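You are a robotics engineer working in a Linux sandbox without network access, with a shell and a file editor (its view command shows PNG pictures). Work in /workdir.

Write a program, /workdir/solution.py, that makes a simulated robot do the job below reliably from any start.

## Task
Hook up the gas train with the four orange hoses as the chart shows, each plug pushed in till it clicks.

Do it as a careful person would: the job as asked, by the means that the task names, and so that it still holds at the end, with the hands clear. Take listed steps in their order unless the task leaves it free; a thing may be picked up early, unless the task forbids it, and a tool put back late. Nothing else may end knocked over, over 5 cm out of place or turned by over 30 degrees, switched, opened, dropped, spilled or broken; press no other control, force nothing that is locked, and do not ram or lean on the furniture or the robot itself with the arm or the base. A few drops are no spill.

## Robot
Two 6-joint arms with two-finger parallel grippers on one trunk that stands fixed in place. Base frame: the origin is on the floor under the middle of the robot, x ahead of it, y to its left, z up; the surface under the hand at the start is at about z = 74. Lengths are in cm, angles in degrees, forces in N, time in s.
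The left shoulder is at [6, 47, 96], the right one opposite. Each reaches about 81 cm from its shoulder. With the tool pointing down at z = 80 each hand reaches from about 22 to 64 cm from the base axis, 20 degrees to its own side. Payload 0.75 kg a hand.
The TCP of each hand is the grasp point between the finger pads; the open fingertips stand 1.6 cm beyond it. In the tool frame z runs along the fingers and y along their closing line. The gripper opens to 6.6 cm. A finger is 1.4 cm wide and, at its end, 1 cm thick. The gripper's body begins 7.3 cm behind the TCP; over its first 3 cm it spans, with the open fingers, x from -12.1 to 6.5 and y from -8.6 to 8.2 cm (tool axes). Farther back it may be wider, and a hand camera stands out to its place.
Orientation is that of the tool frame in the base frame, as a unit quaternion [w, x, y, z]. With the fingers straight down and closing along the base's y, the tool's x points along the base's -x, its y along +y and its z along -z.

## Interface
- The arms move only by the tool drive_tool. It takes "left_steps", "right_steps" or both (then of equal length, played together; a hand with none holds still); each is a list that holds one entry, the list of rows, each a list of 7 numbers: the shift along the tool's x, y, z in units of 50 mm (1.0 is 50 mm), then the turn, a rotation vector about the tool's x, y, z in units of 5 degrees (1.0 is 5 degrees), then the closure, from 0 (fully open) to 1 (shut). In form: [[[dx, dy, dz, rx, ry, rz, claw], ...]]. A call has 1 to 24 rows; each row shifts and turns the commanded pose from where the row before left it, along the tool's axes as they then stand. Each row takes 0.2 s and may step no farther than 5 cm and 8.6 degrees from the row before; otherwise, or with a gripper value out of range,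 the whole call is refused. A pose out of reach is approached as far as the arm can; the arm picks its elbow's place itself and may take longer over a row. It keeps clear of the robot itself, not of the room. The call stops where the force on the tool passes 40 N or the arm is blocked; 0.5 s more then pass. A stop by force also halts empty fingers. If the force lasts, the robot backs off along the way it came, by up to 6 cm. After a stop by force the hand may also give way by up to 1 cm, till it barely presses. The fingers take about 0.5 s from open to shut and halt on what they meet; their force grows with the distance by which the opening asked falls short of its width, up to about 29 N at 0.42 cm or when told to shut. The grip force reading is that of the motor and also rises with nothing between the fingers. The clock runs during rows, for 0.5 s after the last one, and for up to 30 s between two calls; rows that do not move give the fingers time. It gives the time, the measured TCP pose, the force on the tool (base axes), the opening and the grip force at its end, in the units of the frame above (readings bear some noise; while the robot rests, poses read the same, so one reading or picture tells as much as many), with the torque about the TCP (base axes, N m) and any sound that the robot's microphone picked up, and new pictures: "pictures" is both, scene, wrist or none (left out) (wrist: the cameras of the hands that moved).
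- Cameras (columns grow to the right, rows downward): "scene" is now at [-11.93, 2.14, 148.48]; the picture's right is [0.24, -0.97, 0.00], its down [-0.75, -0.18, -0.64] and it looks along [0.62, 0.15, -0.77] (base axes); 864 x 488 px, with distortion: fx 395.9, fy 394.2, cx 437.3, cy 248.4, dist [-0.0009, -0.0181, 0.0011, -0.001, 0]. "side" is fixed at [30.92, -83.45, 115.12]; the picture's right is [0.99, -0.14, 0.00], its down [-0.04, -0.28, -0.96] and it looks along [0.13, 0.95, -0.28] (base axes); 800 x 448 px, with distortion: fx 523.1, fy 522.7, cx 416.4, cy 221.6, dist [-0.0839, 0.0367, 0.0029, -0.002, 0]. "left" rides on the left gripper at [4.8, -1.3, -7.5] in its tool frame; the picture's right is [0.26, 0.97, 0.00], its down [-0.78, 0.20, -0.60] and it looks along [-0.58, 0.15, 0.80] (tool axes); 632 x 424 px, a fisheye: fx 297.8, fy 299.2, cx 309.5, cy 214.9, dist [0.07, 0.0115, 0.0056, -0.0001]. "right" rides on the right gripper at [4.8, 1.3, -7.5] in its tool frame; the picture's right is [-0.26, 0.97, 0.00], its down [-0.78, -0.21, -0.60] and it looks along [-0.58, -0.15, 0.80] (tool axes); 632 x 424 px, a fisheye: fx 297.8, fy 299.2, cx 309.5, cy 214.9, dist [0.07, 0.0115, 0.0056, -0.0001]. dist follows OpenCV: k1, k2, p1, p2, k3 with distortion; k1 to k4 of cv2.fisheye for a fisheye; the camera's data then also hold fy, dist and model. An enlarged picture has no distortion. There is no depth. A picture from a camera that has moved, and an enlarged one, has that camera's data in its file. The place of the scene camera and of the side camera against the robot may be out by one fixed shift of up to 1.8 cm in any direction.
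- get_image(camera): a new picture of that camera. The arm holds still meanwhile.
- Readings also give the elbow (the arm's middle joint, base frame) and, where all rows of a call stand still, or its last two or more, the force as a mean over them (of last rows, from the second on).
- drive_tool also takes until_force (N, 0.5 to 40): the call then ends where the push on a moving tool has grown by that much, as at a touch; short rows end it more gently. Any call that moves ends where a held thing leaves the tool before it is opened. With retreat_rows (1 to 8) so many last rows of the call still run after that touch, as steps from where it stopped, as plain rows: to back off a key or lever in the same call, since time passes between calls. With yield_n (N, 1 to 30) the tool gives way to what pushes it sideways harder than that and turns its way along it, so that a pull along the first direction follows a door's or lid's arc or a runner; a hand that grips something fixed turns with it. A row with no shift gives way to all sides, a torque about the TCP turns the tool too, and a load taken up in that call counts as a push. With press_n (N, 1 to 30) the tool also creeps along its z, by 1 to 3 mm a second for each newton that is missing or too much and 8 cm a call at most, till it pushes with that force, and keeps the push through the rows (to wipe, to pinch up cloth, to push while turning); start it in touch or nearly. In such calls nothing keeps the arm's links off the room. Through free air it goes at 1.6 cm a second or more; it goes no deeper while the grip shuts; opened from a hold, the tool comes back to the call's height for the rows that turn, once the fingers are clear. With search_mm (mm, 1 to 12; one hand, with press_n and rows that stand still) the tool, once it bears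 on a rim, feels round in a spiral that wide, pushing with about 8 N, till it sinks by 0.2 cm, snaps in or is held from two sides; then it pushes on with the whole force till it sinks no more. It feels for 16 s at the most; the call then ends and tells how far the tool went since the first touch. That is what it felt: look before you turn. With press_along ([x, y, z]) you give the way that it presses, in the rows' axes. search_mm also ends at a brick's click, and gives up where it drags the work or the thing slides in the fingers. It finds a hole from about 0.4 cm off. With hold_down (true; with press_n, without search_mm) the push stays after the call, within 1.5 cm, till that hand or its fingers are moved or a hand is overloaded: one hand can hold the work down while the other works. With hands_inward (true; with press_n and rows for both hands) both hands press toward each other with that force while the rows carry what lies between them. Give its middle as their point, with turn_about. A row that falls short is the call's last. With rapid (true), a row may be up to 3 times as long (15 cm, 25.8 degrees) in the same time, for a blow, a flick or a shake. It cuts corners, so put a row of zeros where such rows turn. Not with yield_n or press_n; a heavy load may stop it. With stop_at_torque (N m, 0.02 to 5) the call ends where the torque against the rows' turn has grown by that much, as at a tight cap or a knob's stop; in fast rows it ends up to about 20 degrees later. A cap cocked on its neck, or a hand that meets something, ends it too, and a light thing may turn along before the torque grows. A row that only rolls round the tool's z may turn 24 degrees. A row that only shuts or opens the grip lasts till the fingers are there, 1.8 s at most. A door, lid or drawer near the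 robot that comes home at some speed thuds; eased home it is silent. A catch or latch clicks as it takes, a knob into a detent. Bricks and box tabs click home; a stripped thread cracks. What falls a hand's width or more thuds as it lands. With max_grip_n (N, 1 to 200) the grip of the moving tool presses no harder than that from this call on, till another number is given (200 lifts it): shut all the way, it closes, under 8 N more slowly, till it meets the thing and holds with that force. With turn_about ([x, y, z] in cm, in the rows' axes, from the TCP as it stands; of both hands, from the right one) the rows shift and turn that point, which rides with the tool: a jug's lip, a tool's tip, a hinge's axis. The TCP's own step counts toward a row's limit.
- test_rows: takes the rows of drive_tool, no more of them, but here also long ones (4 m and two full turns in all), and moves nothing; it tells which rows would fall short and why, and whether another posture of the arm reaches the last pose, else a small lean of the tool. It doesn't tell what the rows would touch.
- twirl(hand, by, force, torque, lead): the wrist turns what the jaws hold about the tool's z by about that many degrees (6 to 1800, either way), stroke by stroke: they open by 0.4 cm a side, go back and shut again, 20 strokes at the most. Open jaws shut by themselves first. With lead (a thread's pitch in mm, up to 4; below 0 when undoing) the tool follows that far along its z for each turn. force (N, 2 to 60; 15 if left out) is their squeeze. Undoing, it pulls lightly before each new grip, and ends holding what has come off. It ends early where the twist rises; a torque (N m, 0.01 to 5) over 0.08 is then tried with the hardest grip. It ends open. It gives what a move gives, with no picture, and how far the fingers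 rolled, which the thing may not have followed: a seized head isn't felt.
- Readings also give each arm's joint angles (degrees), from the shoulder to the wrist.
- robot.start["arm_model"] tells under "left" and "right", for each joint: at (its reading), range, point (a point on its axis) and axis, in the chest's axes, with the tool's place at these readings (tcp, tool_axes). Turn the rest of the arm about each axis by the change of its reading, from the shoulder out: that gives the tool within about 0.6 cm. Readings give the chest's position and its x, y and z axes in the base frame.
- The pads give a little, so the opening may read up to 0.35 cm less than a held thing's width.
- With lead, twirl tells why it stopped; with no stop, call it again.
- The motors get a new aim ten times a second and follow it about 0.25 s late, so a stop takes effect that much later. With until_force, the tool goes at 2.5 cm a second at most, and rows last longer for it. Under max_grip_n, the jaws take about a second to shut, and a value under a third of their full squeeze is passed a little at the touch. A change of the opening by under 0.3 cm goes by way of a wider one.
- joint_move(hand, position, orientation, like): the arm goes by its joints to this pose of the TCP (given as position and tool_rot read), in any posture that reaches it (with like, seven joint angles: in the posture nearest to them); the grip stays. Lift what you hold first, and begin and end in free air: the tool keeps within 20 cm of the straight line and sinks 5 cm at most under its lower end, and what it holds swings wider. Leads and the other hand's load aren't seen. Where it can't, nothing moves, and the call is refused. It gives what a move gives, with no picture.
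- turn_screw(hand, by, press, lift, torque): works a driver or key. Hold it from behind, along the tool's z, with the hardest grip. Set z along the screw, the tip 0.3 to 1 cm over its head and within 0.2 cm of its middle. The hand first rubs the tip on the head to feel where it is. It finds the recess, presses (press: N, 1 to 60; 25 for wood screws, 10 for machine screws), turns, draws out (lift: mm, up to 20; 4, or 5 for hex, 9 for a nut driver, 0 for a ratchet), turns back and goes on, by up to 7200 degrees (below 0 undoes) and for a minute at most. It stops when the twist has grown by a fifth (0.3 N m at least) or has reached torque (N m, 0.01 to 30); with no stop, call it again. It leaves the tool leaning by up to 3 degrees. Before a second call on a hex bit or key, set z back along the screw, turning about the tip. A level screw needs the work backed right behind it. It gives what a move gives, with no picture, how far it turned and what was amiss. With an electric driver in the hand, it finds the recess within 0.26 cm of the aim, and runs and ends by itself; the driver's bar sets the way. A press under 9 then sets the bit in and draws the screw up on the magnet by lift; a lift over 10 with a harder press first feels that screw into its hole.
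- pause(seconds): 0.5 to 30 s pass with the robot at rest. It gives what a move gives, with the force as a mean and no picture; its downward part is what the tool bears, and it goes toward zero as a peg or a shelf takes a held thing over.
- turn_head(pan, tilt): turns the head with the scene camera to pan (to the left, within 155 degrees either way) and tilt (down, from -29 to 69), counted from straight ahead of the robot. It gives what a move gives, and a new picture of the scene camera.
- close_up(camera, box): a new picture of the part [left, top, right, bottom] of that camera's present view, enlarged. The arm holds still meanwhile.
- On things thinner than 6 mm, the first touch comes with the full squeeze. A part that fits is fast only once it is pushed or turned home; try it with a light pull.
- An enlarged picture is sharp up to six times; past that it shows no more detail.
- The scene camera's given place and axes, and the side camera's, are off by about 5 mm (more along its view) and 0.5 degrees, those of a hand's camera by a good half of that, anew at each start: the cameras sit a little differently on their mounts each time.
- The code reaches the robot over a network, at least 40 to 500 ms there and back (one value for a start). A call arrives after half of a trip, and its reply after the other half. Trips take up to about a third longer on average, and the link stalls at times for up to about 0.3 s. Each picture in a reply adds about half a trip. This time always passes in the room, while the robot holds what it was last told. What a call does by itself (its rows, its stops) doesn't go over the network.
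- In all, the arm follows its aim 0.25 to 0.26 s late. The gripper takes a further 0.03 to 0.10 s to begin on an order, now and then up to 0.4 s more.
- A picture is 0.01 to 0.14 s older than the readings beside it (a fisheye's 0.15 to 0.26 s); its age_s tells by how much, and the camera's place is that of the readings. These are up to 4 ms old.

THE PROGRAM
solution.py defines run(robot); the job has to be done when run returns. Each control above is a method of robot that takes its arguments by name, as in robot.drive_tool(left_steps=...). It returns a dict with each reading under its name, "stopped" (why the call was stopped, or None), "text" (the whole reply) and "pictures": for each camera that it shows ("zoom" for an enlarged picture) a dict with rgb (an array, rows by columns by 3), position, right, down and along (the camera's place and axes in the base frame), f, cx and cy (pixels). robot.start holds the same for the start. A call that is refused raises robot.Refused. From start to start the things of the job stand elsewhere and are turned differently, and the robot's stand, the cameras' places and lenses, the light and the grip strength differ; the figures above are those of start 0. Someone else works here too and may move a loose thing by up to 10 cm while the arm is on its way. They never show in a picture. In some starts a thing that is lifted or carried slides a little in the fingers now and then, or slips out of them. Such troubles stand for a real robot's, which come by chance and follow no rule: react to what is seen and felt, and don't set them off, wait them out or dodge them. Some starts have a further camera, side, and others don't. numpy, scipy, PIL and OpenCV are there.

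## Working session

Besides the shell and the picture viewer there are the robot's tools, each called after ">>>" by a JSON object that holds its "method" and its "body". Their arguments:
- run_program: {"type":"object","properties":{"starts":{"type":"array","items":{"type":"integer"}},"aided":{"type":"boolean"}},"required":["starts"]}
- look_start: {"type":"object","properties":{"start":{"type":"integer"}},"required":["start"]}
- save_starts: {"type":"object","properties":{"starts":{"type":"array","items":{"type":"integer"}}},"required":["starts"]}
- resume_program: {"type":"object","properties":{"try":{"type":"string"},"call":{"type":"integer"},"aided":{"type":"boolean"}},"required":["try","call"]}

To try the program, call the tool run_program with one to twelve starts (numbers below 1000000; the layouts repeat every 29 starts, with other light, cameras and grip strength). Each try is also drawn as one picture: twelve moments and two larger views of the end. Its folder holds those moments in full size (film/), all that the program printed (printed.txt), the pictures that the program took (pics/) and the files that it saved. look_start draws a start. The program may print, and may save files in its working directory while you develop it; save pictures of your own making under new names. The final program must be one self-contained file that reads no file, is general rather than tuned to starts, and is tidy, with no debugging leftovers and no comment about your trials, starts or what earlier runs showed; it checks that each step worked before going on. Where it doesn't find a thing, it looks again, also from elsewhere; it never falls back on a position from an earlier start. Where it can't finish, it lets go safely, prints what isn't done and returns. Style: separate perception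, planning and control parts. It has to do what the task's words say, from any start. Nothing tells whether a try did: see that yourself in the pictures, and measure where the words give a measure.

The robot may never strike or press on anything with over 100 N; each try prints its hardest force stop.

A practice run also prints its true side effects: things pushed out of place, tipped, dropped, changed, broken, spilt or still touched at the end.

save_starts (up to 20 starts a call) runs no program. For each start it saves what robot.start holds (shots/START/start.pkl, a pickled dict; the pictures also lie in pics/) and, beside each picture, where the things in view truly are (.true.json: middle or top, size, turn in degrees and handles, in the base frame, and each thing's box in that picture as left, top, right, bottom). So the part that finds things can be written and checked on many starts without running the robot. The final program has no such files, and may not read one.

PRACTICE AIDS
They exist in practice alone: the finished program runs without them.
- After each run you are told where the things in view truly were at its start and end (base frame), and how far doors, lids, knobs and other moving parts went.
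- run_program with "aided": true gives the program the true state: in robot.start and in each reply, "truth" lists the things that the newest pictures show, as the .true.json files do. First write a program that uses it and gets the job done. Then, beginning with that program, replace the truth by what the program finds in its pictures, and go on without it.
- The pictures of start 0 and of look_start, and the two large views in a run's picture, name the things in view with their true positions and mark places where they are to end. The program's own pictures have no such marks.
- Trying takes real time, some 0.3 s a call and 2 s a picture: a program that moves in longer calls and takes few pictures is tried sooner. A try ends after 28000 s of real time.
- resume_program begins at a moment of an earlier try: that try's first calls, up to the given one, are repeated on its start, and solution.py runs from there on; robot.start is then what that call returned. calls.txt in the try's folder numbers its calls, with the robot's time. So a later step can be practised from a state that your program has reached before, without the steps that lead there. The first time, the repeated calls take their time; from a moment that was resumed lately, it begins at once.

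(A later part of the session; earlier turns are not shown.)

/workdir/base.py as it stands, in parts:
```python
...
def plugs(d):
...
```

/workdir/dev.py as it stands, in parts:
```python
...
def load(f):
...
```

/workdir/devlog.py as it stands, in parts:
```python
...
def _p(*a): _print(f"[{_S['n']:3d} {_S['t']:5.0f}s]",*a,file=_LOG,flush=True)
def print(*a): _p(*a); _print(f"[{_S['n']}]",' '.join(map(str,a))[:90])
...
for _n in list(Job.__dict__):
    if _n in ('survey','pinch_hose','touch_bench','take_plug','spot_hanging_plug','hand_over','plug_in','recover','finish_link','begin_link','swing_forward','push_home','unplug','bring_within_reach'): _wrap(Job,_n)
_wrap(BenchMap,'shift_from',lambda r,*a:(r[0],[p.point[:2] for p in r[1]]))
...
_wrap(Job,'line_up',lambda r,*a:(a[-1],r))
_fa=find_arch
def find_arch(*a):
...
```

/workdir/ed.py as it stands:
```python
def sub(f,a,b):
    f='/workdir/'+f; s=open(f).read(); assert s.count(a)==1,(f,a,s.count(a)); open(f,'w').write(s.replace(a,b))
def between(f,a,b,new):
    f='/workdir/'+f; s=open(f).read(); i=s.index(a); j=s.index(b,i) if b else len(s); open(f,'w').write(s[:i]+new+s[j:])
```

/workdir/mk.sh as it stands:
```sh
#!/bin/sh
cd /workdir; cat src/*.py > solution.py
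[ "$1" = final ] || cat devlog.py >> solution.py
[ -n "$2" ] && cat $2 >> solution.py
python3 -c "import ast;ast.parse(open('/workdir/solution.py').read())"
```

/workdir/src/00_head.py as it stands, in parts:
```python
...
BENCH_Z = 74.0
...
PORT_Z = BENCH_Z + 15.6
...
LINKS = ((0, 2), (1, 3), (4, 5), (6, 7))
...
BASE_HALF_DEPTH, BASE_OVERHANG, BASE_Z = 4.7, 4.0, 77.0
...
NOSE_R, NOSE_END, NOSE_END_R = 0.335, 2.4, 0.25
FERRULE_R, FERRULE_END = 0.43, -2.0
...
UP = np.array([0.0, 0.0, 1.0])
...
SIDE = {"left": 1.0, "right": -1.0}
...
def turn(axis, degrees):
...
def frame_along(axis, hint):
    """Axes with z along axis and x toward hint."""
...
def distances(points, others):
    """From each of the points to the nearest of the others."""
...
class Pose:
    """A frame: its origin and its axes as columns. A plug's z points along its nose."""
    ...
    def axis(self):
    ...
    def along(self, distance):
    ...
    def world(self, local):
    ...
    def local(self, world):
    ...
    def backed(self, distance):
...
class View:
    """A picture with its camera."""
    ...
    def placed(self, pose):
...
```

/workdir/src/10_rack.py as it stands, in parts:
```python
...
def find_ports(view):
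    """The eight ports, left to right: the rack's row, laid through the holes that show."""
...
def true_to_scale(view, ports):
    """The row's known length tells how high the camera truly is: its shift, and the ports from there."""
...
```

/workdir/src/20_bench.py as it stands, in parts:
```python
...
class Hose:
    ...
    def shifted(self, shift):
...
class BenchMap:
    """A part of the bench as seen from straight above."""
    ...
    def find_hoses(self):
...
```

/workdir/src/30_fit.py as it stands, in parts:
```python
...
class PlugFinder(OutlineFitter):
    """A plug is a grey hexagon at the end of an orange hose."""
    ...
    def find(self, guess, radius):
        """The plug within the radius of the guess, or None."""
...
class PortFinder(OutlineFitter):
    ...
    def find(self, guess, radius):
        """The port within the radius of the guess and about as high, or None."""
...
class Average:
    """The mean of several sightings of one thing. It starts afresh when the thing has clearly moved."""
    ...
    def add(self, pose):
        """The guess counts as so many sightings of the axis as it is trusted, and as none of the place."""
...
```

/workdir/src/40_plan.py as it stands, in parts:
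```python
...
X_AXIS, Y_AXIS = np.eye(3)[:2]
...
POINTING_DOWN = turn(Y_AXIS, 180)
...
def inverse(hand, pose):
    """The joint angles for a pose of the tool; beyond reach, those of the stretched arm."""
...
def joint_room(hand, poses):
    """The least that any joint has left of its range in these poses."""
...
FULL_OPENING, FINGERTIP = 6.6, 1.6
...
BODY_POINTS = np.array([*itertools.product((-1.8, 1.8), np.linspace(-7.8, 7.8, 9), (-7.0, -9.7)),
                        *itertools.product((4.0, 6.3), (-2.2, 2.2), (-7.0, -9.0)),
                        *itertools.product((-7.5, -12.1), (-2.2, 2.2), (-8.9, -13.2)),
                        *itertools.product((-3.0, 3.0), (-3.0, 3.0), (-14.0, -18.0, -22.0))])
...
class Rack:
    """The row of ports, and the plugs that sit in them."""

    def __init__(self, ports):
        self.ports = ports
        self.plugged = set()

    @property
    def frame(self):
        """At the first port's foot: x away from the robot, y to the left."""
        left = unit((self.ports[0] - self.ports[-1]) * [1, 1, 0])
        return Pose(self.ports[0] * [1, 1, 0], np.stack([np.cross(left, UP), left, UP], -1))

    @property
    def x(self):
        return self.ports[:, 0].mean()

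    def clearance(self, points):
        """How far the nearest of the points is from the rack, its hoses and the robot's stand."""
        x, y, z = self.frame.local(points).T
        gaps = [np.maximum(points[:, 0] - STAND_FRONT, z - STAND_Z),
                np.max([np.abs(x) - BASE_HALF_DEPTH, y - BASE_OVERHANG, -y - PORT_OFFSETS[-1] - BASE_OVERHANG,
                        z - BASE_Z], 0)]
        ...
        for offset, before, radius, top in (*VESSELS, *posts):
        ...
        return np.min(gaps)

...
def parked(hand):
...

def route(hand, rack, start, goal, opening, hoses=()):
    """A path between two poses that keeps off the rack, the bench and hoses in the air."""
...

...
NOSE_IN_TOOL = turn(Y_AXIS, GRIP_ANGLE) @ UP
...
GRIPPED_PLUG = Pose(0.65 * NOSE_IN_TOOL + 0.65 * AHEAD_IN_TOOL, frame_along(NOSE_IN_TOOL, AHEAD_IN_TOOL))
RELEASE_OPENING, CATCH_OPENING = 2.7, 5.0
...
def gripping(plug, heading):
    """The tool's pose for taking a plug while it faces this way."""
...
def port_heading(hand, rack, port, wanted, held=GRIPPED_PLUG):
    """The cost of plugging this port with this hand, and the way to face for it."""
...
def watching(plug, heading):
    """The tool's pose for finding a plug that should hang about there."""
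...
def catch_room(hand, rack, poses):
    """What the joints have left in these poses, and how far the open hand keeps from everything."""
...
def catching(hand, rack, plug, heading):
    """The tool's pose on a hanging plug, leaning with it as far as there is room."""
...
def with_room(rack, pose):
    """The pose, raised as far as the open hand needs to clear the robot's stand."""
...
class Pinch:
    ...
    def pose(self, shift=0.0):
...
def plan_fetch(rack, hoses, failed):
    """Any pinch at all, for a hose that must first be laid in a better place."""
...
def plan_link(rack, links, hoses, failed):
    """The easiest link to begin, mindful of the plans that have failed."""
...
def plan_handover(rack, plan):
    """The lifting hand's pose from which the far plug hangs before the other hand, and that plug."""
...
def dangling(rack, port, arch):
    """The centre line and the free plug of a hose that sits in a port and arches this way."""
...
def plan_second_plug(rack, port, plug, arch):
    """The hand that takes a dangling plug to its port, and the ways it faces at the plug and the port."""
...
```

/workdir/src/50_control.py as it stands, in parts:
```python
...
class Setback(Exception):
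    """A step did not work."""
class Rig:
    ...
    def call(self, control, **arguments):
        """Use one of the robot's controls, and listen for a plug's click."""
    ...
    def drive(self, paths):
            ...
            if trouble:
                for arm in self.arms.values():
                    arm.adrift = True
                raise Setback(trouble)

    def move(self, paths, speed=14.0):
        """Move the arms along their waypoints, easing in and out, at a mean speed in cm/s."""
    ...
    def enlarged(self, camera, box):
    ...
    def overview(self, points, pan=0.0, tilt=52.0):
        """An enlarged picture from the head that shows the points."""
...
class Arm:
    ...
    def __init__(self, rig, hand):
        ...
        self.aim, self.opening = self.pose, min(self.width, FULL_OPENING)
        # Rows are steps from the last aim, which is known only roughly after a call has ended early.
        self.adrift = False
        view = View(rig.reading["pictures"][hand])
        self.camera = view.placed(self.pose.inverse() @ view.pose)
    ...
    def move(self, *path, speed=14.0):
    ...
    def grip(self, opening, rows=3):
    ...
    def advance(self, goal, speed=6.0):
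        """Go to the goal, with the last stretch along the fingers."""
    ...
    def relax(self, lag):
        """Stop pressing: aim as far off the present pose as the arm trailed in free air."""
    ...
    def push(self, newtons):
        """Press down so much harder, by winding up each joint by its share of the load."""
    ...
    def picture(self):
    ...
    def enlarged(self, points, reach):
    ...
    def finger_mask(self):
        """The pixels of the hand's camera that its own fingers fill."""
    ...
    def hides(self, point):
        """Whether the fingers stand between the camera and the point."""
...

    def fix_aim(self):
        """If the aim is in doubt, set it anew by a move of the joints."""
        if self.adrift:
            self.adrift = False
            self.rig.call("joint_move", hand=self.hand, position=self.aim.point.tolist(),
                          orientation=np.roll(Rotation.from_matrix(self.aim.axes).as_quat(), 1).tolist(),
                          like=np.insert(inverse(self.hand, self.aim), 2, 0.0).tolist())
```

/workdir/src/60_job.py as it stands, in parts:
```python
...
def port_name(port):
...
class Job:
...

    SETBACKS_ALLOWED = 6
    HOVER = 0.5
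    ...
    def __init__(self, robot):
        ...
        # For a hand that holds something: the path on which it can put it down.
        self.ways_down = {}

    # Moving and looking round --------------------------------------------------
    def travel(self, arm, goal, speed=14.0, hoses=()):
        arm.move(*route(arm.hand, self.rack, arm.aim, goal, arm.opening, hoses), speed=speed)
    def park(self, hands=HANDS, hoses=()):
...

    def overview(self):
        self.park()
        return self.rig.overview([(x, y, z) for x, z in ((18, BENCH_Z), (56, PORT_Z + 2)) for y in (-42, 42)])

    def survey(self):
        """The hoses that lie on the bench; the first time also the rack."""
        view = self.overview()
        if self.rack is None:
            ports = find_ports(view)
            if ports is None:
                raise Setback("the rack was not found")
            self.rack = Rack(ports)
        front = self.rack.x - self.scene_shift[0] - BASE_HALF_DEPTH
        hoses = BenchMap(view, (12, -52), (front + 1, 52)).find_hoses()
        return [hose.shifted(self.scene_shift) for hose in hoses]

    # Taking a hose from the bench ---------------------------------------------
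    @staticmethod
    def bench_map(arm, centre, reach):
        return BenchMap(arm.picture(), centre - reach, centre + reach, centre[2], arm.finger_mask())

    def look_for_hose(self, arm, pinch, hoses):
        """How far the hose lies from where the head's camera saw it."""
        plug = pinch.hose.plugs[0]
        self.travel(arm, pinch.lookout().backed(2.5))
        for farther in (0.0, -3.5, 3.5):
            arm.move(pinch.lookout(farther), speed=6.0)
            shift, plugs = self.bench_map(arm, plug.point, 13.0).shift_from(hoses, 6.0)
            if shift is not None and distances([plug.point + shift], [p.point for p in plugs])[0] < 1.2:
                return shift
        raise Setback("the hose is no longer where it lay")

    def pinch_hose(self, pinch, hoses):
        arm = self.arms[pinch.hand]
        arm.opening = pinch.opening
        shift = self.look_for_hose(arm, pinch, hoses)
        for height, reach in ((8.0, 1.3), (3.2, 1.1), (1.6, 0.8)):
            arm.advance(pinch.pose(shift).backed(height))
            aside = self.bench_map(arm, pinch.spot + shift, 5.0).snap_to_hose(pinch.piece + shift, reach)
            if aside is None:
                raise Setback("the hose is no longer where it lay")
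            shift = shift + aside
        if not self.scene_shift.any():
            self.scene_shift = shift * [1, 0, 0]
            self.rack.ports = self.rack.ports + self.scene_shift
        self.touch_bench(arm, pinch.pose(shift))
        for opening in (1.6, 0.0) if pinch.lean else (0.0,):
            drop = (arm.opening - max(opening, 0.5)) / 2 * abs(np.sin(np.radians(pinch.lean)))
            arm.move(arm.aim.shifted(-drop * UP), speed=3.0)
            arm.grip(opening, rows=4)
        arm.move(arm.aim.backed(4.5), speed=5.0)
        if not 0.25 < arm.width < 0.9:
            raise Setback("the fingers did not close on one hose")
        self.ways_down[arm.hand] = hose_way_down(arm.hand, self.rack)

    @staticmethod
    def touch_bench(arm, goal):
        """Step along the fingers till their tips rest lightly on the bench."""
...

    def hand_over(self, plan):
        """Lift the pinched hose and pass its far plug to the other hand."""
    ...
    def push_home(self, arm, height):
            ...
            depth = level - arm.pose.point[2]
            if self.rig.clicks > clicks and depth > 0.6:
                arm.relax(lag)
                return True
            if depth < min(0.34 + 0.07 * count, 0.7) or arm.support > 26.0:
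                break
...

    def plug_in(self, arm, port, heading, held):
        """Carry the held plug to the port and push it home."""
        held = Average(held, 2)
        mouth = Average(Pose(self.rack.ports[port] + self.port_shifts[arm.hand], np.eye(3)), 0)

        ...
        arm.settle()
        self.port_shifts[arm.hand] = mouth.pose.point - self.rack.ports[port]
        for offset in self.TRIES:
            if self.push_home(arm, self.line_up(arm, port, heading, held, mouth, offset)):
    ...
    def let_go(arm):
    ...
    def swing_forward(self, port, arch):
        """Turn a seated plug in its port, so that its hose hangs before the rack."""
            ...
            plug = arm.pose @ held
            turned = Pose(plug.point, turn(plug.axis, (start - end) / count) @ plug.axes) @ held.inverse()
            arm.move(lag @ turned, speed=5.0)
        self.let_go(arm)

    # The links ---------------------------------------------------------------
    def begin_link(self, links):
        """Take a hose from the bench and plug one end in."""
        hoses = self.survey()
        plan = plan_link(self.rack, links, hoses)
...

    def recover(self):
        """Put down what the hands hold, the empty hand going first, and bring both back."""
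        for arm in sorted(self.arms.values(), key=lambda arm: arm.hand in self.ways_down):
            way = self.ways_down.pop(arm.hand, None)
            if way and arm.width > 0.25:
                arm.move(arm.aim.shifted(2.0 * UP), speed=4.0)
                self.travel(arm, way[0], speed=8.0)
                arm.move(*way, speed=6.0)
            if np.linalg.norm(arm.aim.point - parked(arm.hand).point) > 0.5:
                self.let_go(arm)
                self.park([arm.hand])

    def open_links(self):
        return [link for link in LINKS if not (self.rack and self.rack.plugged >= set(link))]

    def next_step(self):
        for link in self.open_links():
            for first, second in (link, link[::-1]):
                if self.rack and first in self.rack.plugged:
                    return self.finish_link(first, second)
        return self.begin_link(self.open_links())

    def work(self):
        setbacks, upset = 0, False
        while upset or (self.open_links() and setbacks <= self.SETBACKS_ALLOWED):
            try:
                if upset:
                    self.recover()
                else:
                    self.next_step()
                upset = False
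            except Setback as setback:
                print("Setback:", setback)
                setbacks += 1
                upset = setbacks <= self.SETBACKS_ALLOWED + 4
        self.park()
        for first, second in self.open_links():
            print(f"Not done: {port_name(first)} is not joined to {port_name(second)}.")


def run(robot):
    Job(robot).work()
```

>>> {"method": "run_program", "body": {"starts": [0], "aided": true}}

```text
start 0: the program ran to its end; ended at 38 s after 15 calls; force stops 0; side effects: none; picture: runs/026_start0/film.png
truly, at the start (base frame, cm): orange hose middle [45.3, 0.4, 74.4]; hose plug middle [45.4, 15.9, 74.7], turned 180.0 degrees; hose plug middle [45.3, -15.1, 74.7], turned 180.0 degrees; orange hose middle [42.2, -7.0, 74.4]; hose plug middle [39.5, 8.3, 74.7], turned -170.0 degrees; hose plug middle [44.9, -22.3, 74.7], turned -170.0 degrees; orange hose middle [29.7, 0.0, 74.4]; hose plug middle [26.2, 15.1, 74.7], turned -170.0 degrees; hose plug middle [34.7, -14.5, 74.7], turned -157.0 degrees; orange hose middle [32.3, -9.3, 74.8]; hose plug middle [38.8, 4.8, 75.3], turned 158.0 degrees; hose plug middle [26.6, -23.7, 74.9], turned 159.0 degrees; ampoule case middle [38.5, 42.0, 74.9], turned -10.0 degrees
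truly, at the end (base frame, cm): orange hose middle [45.3, 0.4, 74.4]; hose plug middle [45.4, 15.9, 74.7], turned 180.0 degrees; hose plug middle [45.3, -15.1, 74.7], turned 180.0 degrees; orange hose middle [42.2, -7.0, 74.4]; hose plug middle [39.5, 8.3, 74.7], turned -170.0 degrees; hose plug middle [44.9, -22.3, 74.7], turned -170.0 degrees; orange hose middle [29.7, 0.0, 74.4]; hose plug middle [26.2, 15.1, 74.7], turned -170.0 degrees; hose plug middle [34.7, -14.5, 74.7], turned -157.0 degrees; orange hose middle [32.3, -9.3, 74.8]; hose plug middle [38.8, 4.8, 75.3], turned 158.0 degrees; hose plug middle [26.6, -23.7, 74.9], turned 159.0 degrees; ampoule case middle [38.5, 42.0, 74.9], turned -10.0 degrees; brown mailer right inner wall middle [39.8, 51.3, 74.1], turned to 0.0 degrees (shut 90.0, open 0.0); brown mailer right front ear middle [31.6, 58.6, 74.1], turned to -0.0 degrees (shut 90.0, open 0.0); brown mailer right wall top middle [39.8, 54.5, 74.1], turned to 0.0 degrees (shut 90.0, open 0.0)
truly, parts that move: brown mailer right inner wall turns from 90 (shut) to 0 (open) degrees: 0 at the start, 0 to 0 on the way, 0 at the end; brown mailer right front ear turns from 90 (shut) to 0 (open) degrees: -0 at the start, -0 to -0 on the way, -0 at the end; brown mailer right wall top turns from 90 (shut) to 0 (open) degrees: 0 at the start, 0 to 0 on the way, 0 at the end
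[3] a pose was out of reach [26.78 -3.96 84.99] [26.78 -3.96 84.99]
[4] before [26.77 -4.   86.78] [26.78 -3.96 87.99] 0.6708321871273468
[6] after [26.64 -4.38 86.65] [26.78 -3.96 87.99] 1.7184665518674302
[7] parked [ 28.01 -42.87 103.63] 0.810271180329079
[7] parked [ 28.01 -42.87 103.63] 0.810271180329079
[9] a pose was out of reach [26.44 -4.22 84.76] [26.44 -4.22 84.76]
[10] before [26.42 -4.42 86.74] [26.44 -4.22 87.76] 0.9009605810401595
[10] after [26.42 -4.42 86.74] [26.44 -4.22 87.76] 0.9009605810401595
[11] parked [ 28.1  -42.95 103.67] 0.8949704893776151
[12] parked [ 28.05 -43.1  103.67] 0.47247042452346133
[14] a pose was out of reach [26.46 -4.33 84.85] [26.46 -4.33 84.85]
[14] the robot refused: it found no way there; nothing moved
[14] after [26.46 -4.33 84.85] [26.46 -4.33 84.85] 0.0
```

```bash
cd /workdir; python3 - <<'EOF'
from ed import *
f='src/50_control.py'
sub(f,'''                for arm in self.arms.values():
                    arm.adrift = True
''','')
sub(f,'''        # Rows are steps from the last aim, which is known only roughly after a call has ended early.
        self.adrift = False
''','')
between(f,'    def fix_aim(self):',None,'''    def fix_aim(self):
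        """Rows are steps from the last aim, which a call that ends early leaves in doubt: set it anew."""
        self.rig.call("joint_move", hand=self.hand, position=self.aim.point.tolist(),
                      orientation=np.roll(Rotation.from_matrix(self.aim.axes).as_quat(), 1).tolist(),
                      like=np.insert(inverse(self.hand, self.aim), 2, 0.0).tolist())


''')
f='src/60_job.py'
sub(f,'SETBACKS_ALLOWED = 6','SETBACKS_ALLOWED = 12')
sub(f,'''        self.ways_down = {}

    # Moving''','''        self.ways_down = {}
        self.failed_plans = []

    # Moving''')
between(f,'    def overview(self):','    # Taking a hose from the bench','''    def overview(self):
        """The head's view of the bench. It also tells where the rack is and which ports are open."""
        self.park()
        scene = [(x, y, z) for x, z in ((18, BENCH_Z), (56, PORT_Z + 2)) for y in (-42, 42)]
        for pan, tilt in ((0, 52), (15, 46), (-15, 46)):
            view = self.rig.overview(scene, pan, tilt)
            if self.rack is None and (ports := find_ports(view)) is not None:
                self.scene_shift, ports = true_to_scale(view, ports)
                self.rack = Rack(ports)
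            if self.rack:
                view = view.placed(view.pose.shifted(self.scene_shift))
                self.rack.plugged -= open_ports(view, self.rack.ports)
                return view
        raise Setback("the rack was not found")

    def survey_by_hand(self, arm):
        """The hoses that a hand's camera sees, also where the robot's stand hides them from the head."""
        arm.opening = FULL_OPENING
        self.travel(arm, surveying(arm.hand, self.rack))
        arm.grip(FULL_OPENING)
        hoses = BenchMap(arm.picture(), *self.rack.forecourt, hidden=arm.finger_mask()).find_hoses()
        self.park()
        return hoses

    def surveys(self, view):
        """The hoses on the bench: as the head sees them, and then as each hand does."""
        yield BenchMap(view, *self.rack.forecourt).find_hoses()
        for arm in self.arms.values():
            yield self.survey_by_hand(arm)

''')
sub(f,'''        if not self.scene_shift.any():
            self.scene_shift = shift * [1, 0, 0]
            self.rack.ports = self.rack.ports + self.scene_shift
''','')
between(f,'    @staticmethod\n    def look_for_plug','    def hand_over(','''    @staticmethod
    def look_for_plug(arm, guess, radius):
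        view = arm.enlarged([guess.along(NOSE_END), guess.along(FERRULE_END - 1.0)], radius)
        plug = PlugFinder(view).find(guess, radius)
        if plug and plug.point[2] > BENCH_Z + 2.0 and plug.axis[2] < -0.65 and not arm.hides(plug.point):
            return plug
        return None

    def spot_hanging_plug(self, arm, guess, heading, hoses):
        """Face a plug that should hang about there, and find it."""
        arm.opening = FULL_OPENING
        lookout, middle = watching(guess, heading), 1.2 * arm.camera.pose.point[1]
        self.travel(arm, with_room(self.rack, lookout.backed(2.0)), hoses=hoses)
        for lower, aside, radius in ((0, 0, 7.0), (0, 3.5, 9.0), (0, -3.5, 9.0), (3, 0, 10.0), (-3, 0, 10.0)):
            place = Pose(lookout.world([lower, middle + aside, -0.5 * (radius - 7.0)]), lookout.axes)
            arm.move(with_room(self.rack, place), speed=6.0)
            plug = self.look_for_plug(arm, guess, radius)
            if plug and self.rack.clearance(plug.point[None]) > 1.5 and plug.point[0] < self.rack.x - 3.0:
                arm.opening = CATCH_OPENING
                return Pose(plug.point, frame_along(plug.axis + guess.axis, plug.axes[:, 0]))
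        raise Setback("the hanging plug was not found")

    def take_plug(self, arm, plug, heading):
        """Close in on a plug before the hand and grip it; gives its pose in the tool's frame."""
        arm.advance(catching(arm.hand, self.rack, plug, heading).backed(4.5))
        for count, radius in enumerate((3.5, 1.5, 1.5, 1.5, 1.5, 1.5)):
            seen = self.look_for_plug(arm, plug, radius) or self.look_for_plug(arm, plug, 2 * radius)
            if seen is None:
                raise Setback("the plug went out of sight")
            plug = Pose(seen.point, frame_along(seen.axis + max(count, 0.5) * plug.axis, seen.axes[:, 0]))
            held = arm.pose.inverse() @ plug
            if np.all(np.abs(GRIPPED_PLUG.local(held.point)) < [0.4, 0.3 * arm.opening - 0.5, 0.3 + 0.03 * count]):
                arm.grip(0.0, rows=5)
                if 1.1 < arm.width < 1.85:
                    return Pose(held.point * [1, 0, 1], frame_along(held.axis * [1, 0, 1] + NOSE_IN_TOOL, held.axes[:, 0]))
                break
            arm.advance(catching(arm.hand, self.rack, plug, heading))
        raise Setback("the fingers did not close on the plug")

''')
sub(f,'''            if self.rig.clicks > clicks and depth > 0.6:
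                arm.relax(lag)
''','''            if self.rig.clicks > clicks and depth > 0.6:
                arm.push(3.5)
                arm.relax(lag)
''')
sub(f,'''        held = Average(held, 2)
''','''        heading = (port_heading(arm.hand, self.rack, port, heading, held) or (0, heading))[1]
        held = Average(held, 2)
''')
sub(f,'''        self.port_shifts[arm.hand] = mouth.pose.point - self.rack.ports[port]
''','''        self.learn_port(arm.hand, port, mouth.pose.point)
''')
sub(f,'''    def plug_in(self''','''    def learn_port(self, hand, port, place):
        """Keep where a hand found a port. The first one also tells how far off the rack stands."""
        if not self.scene_shift[0]:
            shift = (place - self.rack.ports[port]) * X_AXIS
            self.scene_shift, self.rack.ports = self.scene_shift + shift, self.rack.ports + shift
        self.port_shifts[hand] = place - self.rack.ports[port]

    def plug_in(self''')
sub(f,'''            turned = Pose(plug.point, turn(plug.axis, (start - end) / count) @ plug.axes) @ held.inverse()
            arm.move(lag @ turned, speed=5.0)
        self.let_go(arm)
''','''            turned = Pose(plug.point, turn(plug.axis, (start - end) / count) @ plug.axes) @ held.inverse()
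            if joint_room(hand, [turned, turned.backed(7.0)]) < 5.0:
                break
            arm.move(lag @ turned, speed=5.0)
        arm.push(12.0)
        arm.relax(lag)
        self.let_go(arm)
''')
between(f,'    def begin_link(','    def recover(','''    def begin_link(self, view):
        """Take a hose from the bench and plug one end in, or first lay it where that can be done."""
        for hoses in self.surveys(view):
            plan = plan_link(self.rack, self.open_links(), hoses, self.failed_plans)
            if plan:
                self.failed_plans.append(plan)
                self.pinch_hose(plan.pinch, hoses)
                held = self.hand_over(plan)
                self.plug_in(self.arms[plan.hand], plan.first, plan.heading, held)
                return self.failed_plans.clear()
            pinch = plan_fetch(self.rack, hoses, [plan.pinch for plan in self.failed_plans])
            if pinch:
                self.pinch_hose(pinch, hoses)
                raise Setback("a hose had to be moved first")
        raise Setback("no hose lies within reach")

    def finish_link(self, view, first, second):
        """Plug in the end that dangles from the first port, or first bring it before the rack."""
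        arch = find_arch(view, {arch: dangling(self.rack, first, arch)[0] for arch in range(-180, 180, 3)})
        line, plug = dangling(self.rack, first, arch)
        plan = abs(arch) > 112 and plan_second_plug(self.rack, second, plug, arch)
        if not plan:
            return self.swing_forward(first, arch)
        hand, at_plug, at_port = plan
        arm = self.arms[hand]
        held = self.take_plug(arm, self.spot_hanging_plug(arm, plug, at_plug, line), at_plug)
        self.ways_down[hand] = [arm.aim]
        self.plug_in(arm, second, at_port, held)

''')
between(f,'    def recover(','def run(','''    def recover(self):
        """Put down what the hands hold, the empty hand going first, and bring both back."""
        for arm in sorted(self.arms.values(), key=lambda arm: arm.hand in self.ways_down):
            way = self.ways_down.pop(arm.hand, None)
            if way and arm.width > 0.25:
                arm.move(arm.aim.shifted(2.0 * UP), speed=4.0)
                self.travel(arm, way[0], speed=8.0)
                arm.move(*way, speed=6.0)
            if np.linalg.norm(arm.aim.point - parked(arm.hand).point) > 0.5:
                self.let_go(arm)
                self.park([arm.hand])
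                arm.fix_aim()

    def open_links(self):
        return [link for link in LINKS if not (self.rack and self.rack.plugged >= set(link))]

    def next_step(self):
        """Look at the bench and do what is due; tells whether anything was."""
        view = self.overview()
        begun = [ports for link in self.open_links() for ports in (link, link[::-1]) if ports[0] in self.rack.plugged]
        if begun:
            self.finish_link(view, *begun[0])
        elif self.open_links():
            self.begin_link(view)
        else:
            return False
        return True

    def work(self):
        setbacks, upset = 0, False
        for _ in range(self.STEPS_ALLOWED):
            try:
                if upset:
                    self.recover()
                elif setbacks > self.SETBACKS_ALLOWED or not self.next_step():
                    break
                upset = False
            except Setback as setback:
                print("Setback:", setback)
                setbacks, upset = setbacks + 1, True
        for first, second in self.open_links():
            print(f"Not done: {port_name(first)} is not joined to {port_name(second)}.")


''')
sub(f,'SETBACKS_ALLOWED = 12','SETBACKS_ALLOWED, STEPS_ALLOWED = 12, 50')
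f='src/40_plan.py'
sub(f,'''    def clearance(self, points):''','''    @property
    def forecourt(self):
        """Two corners of the part of the bench where hoses may lie."""
        return (12.0, -52.0), (self.x - BASE_HALF_DEPTH + 1.0, 52.0)

    def clearance(self, points):''')
sub(f,'''def route(hand''','''def surveying(hand, rack):
    """From here the hand's camera looks down on the strip of bench beside the robot's stand."""
    return Pose([32.0, 8.0 * SIDE[hand], 103.0], turn(Y_AXIS, 20.0) @ POINTING_DOWN)


def route(hand''')
sub('devlog.py',"'survey',","'survey_by_hand',")
sub('devlog.py',"_fa=find_arch","""_op=open_ports
def open_ports(*a):
    r=_op(*a); _p('OPEN',sorted(r)); return r
_fa=find_arch""")
EOF
cat t_plan.py; ./mk.sh dev; python3 -c "import solution" 2>&1 | tail -3; rm -f log.txt
```

```text
from dev import *
for s in map(int,sys.argv[1:]):
    v=View(load(f'runs/007_start{s}/pics/003_zoom')); P=find_ports(v); rack=Rack(P)
    H=BenchMap(v,(12,-52),(rack.x-3.7,52)).find_hoses(); links=list(LINKS)
    print('start',s,P[0])
    while links and H:
        t=time.time(); p=plan_link(rack,links,H)
        if not p: print('  NONE',[h.line[0] for h in H]); break
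        k=p.pinch; lifted,line,plug=plan_handover(rack,p)
        rack.plugged.add(p.first)
        line,dp=hanging_hose(rack.ports[p.first]+3.2*UP,p.arch,90,27); o=[]
        for hand in HANDS:
            f=port_heading(hand,rack,p.second,0.); c=f and catch_heading(hand,rack,dp,p.arch+180,f[1]); o.append(c and (round(f[0]+c[0],1),f[1],c[1]))
        print('  ',p.link,p.hand,p.heading,p.arch,'pinch',k.spot[:2],k.long_end,round(k.heading),k.tip,k.lean,round(k.opening,1),'room %.1f'%rack.clearance(k.pose().world(BODY_POINTS)),'lift',lifted.point,'%.0f %.0f'%(joint_room(k.hand,[lifted]),joint_room(p.hand,[gripping(plug,p.heading).backed(d) for d in (0,12)])),o,'%.1fs'%(time.time()-t))
        rack.plugged.add(p.second); links.remove(p.link); H=[h for h in H if h.plugs[0] not in k.hose.plugs]
```

```bash
cd /workdir; cat > t_plan.py <<'EOF'
from dev import *
for d in sys.argv[1:]:
    v=View(load(sorted(glob.glob(d+'/pics/*_zoom.png'))[0])); sh,P=true_to_scale(v,find_ports(v)); v=v.placed(v.pose.shifted(sh)); rack=Rack(P)
    H=BenchMap(v,*rack.forecourt).find_hoses(); links=list(LINKS); o=[]
    while links and H:
        t=time.time(); p=plan_link(rack,links,H,[])
        if not p: o.append('NONE fetch %s'%bool(plan_fetch(rack,H,[]))); break
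        k=p.pinch; lifted,line,plug=plan_handover(rack,p)
        rack.plugged.add(p.first)
        line,dp=dangling(rack,p.first,p.arch); s2=plan_second_plug(rack,p.second,dp,p.arch)
        o.append(f"{p.link[0]}{p.hand[0]}{p.heading} t{k.tip} l{k.lean} o{k.opening:.1f} r{min(rack.clearance(k.pose().backed(b).world(BODY_POINTS)) for b in range(8)):.1f} j{joint_room(k.hand,[lifted]):.0f},{catch_room(p.hand,rack,[gripping(plug,p.heading),watching(plug,p.heading)])[0]:.0f} {s2 and s2[0][0]}{s2 and s2[1:]} {time.time()-t:.0f}s")
        rack.plugged.add(p.second); links.remove(p.link); H=[h for h in H if h.plugs[0] not in k.hose.plugs]
    print(d[-7:],sorted(open_ports(v,P))==list(range(8)),' | '.join(o))
EOF
python3 t_plan.py runs/007_start*
```

```text
Traceback (most recent call last):
  File "/workdir/t_plan.py", line 6, in <module>
    t=time.time(); p=plan_link(rack,links,H,[])
                     ~~~~~~~~~^^^^^^^^^^^^^^^^^
  File "/workdir/src/40_plan.py", line 334, in plan_link
    pinches = {hand: plan_pinch(hand, rack, hoses, [plan.pinch for plan in failed]) for hand in HANDS}
                     ~~~~~~~~~~^^^^^^^^^^^^^^^^^^^^^^^^^^^^^^^^^^^^^^^^^^^^^^^^^^^^
  File "/workdir/src/40_plan.py", line 300, in plan_pinch
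    + 0.15 * abs(distance - 4) + 1.5 * np.sum(distances(shunned, hose.line[index:index + 1]) < 1.5))
                                              ~~~~~~~~~^^^^^^^^^^^^^^^^^^^^^^^^^^^^^^^^^^^^^
  File "/workdir/src/00_head.py", line 100, in distances
    return np.linalg.norm(np.asarray(points)[:, None] - others, axis=-1).min(1)
           ~~~~~~~~~~~~~~~~~~~~~~~~~~~~~~~~~~~~~~~~~~~~~~~~~~~~~~~~~~~~~~~~~^^^
numpy.exceptions.AxisError: axis 1 is out of bounds for array of dimension 1
```

```bash
cd /workdir; python3 - <<'EOF'
from ed import *
sub('src/40_plan.py','''1.5 * np.sum(distances(shunned, hose.line[index:index + 1]) < 1.5))''','''sum(1.5 for spot in shunned if np.linalg.norm(spot - hose.line[index]) < 1.5))''')
EOF
python3 t_plan.py runs/007_start*
```

```text
_start0 True 1r15 t0 l10 o2.8 r6.8 j48,37 l(0, 0) 2s | 0l0 t0 l0 o2.8 r5.6 j47,31 l(10, 10) 1s | 4r5 t0 l26 o2.4 r2.2 j36,29 r(5, 10) 2s | 6r-5 t0 l-26 o2.8 r0.8 j48,28 r(0, 0) 1s
_start1 True 4r10 t0 l0 o2.8 r4.5 j48,36 l(0, 0) 2s | 1l0 t0 l0 o2.8 r2.3 j47,31 l(-5, -10) 1s | 0l5 t0 l0 o2.8 r6.5 j47,28 l(10, 10) 1s | 6r0 t0 l10 o2.8 r1.7 j37,28 r(5, 5) 1s
start10 True 4r15 t0 l0 o1.9 r2.6 j38,36 l(-5, 0) 3s | 6r10 t0 l26 o2.8 r2.6 j49,38 r(10, 10) 3s | 1l-5 t0 l-10 o2.8 r2.5 j45,34 l(10, -10) 3s | 0l5 t0 l26 o2.8 r1.9 j45,30 l(15, 10) 2s
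start11 True 1r20 t0 l0 o2.8 r4.5 j48,39 l(0, 0) 2s | 4r10 t0 l0 o2.8 r5.4 j48,36 r(10, 10) 2s | 6r0 t0 l0 o2.8 r2.7 j47,31 r(5, 5) 2s | 0l5 t0 l-20 o2.5 r2.1 j49,29 l(10, 10) 1s
_start2 True 0r20 t0 l0 o2.8 r3.7 j49,42 l(-5, 0) 2s | 1r15 t0 l10 o2.8 r2.3 j49,40 l(-10, -10) 2s | 4r10 t15 l0 o2.6 r2.4 j54,39 r(10, 10) 2s | 6r-5 t15 l-20 o2.8 r2.4 j50,31 r(-10, 5) 1s
_start3 True 4l-15 t0 l0 o2.8 r5.9 j49,38 r(0, 0) 3s | 1l-5 t0 l0 o2.8 r2.2 j46,33 l(-5, -10) 2s | 6r0 t0 l-10 o2.8 r2.5 j47,31 r(5, 10) 2s | 0l5 t0 l-20 o2.8 r1.8 j47,29 l(10, 10) 1s
_start4 True 4l-15 t0 l0 o2.8 r5.5 j48,38 r(0, 0) 2s | 6r0 t0 l0 o1.9 r3.5 j49,32 r(5, 5) 2s | 1l0 t0 l0 o2.8 r2.3 j49,32 l(-5, -10) 2s | 0l5 t0 l-26 o2.8 r2.7 j49,29 l(10, 10) 1s
_start5 True 0r20 t15 l0 o2.8 r2.4 j51,42 l(-5, 0) 3s | 1l-15 t0 l0 o2.8 r4.7 j49,40 r(5, 0) 2s | 4r5 t15 l10 o2.8 r1.7 j52,36 r(10, 10) 2s | 6r-5 t0 l-20 o2.8 r1.9 j38,28 r(-15, 5) 1s
_start6 True 1r15 t0 l0 o2.5 r5.6 j51,38 l(0, 0) 2s | 0l0 t0 l0 o2.8 r2.5 j47,31 l(10, 10) 1s | 4r5 t0 l10 o2.8 r2.3 j48,33 r(5, 10) 1s | 6r-5 t0 l0 o2.5 r3.7 j50,29 r(0, 0) 1s
_start7 True 4r10 t0 l0 o2.8 r5.9 j48,36 l(0, 0) 1s | 1l0 t0 l0 o2.8 r4.6 j47,31 l(-5, -10) 1s | 6r0 t0 l0 o2.8 r3.7 j47,31 r(5, 5) 1s | 0l5 t0 l-26 o2.8 r2.4 j46,28 l(10, 10) 1s
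_start8 True 1r15 t0 l0 o2.8 r2.7 j48,38 l(0, 0) 1s | 0l0 t0 l0 o2.7 r3.1 j39,29 l(10, 10) 1s | 4r5 t0 l20 o2.8 r2.1 j48,34 r(10, 10) 1s | 6r-5 t0 l10 o2.8 r2.5 j47,29 r(0, 5) 1s
_start9 True 4r15 t0 l0 o2.1 r2.5 j47,39 l(0, 0) 1s | 6r5 t0 l0 o2.8 r4.5 j48,35 r(10, 10) 1s | 1l0 t0 l20 o2.8 r2.8 j47,33 l(-5, -10) 1s | 0l5 t15 l-20 o2.8 r3.4 j50,31 l(10, 10) 1s
```

```bash
cd /workdir; ./mk.sh dev
```

```text
(no output)
```

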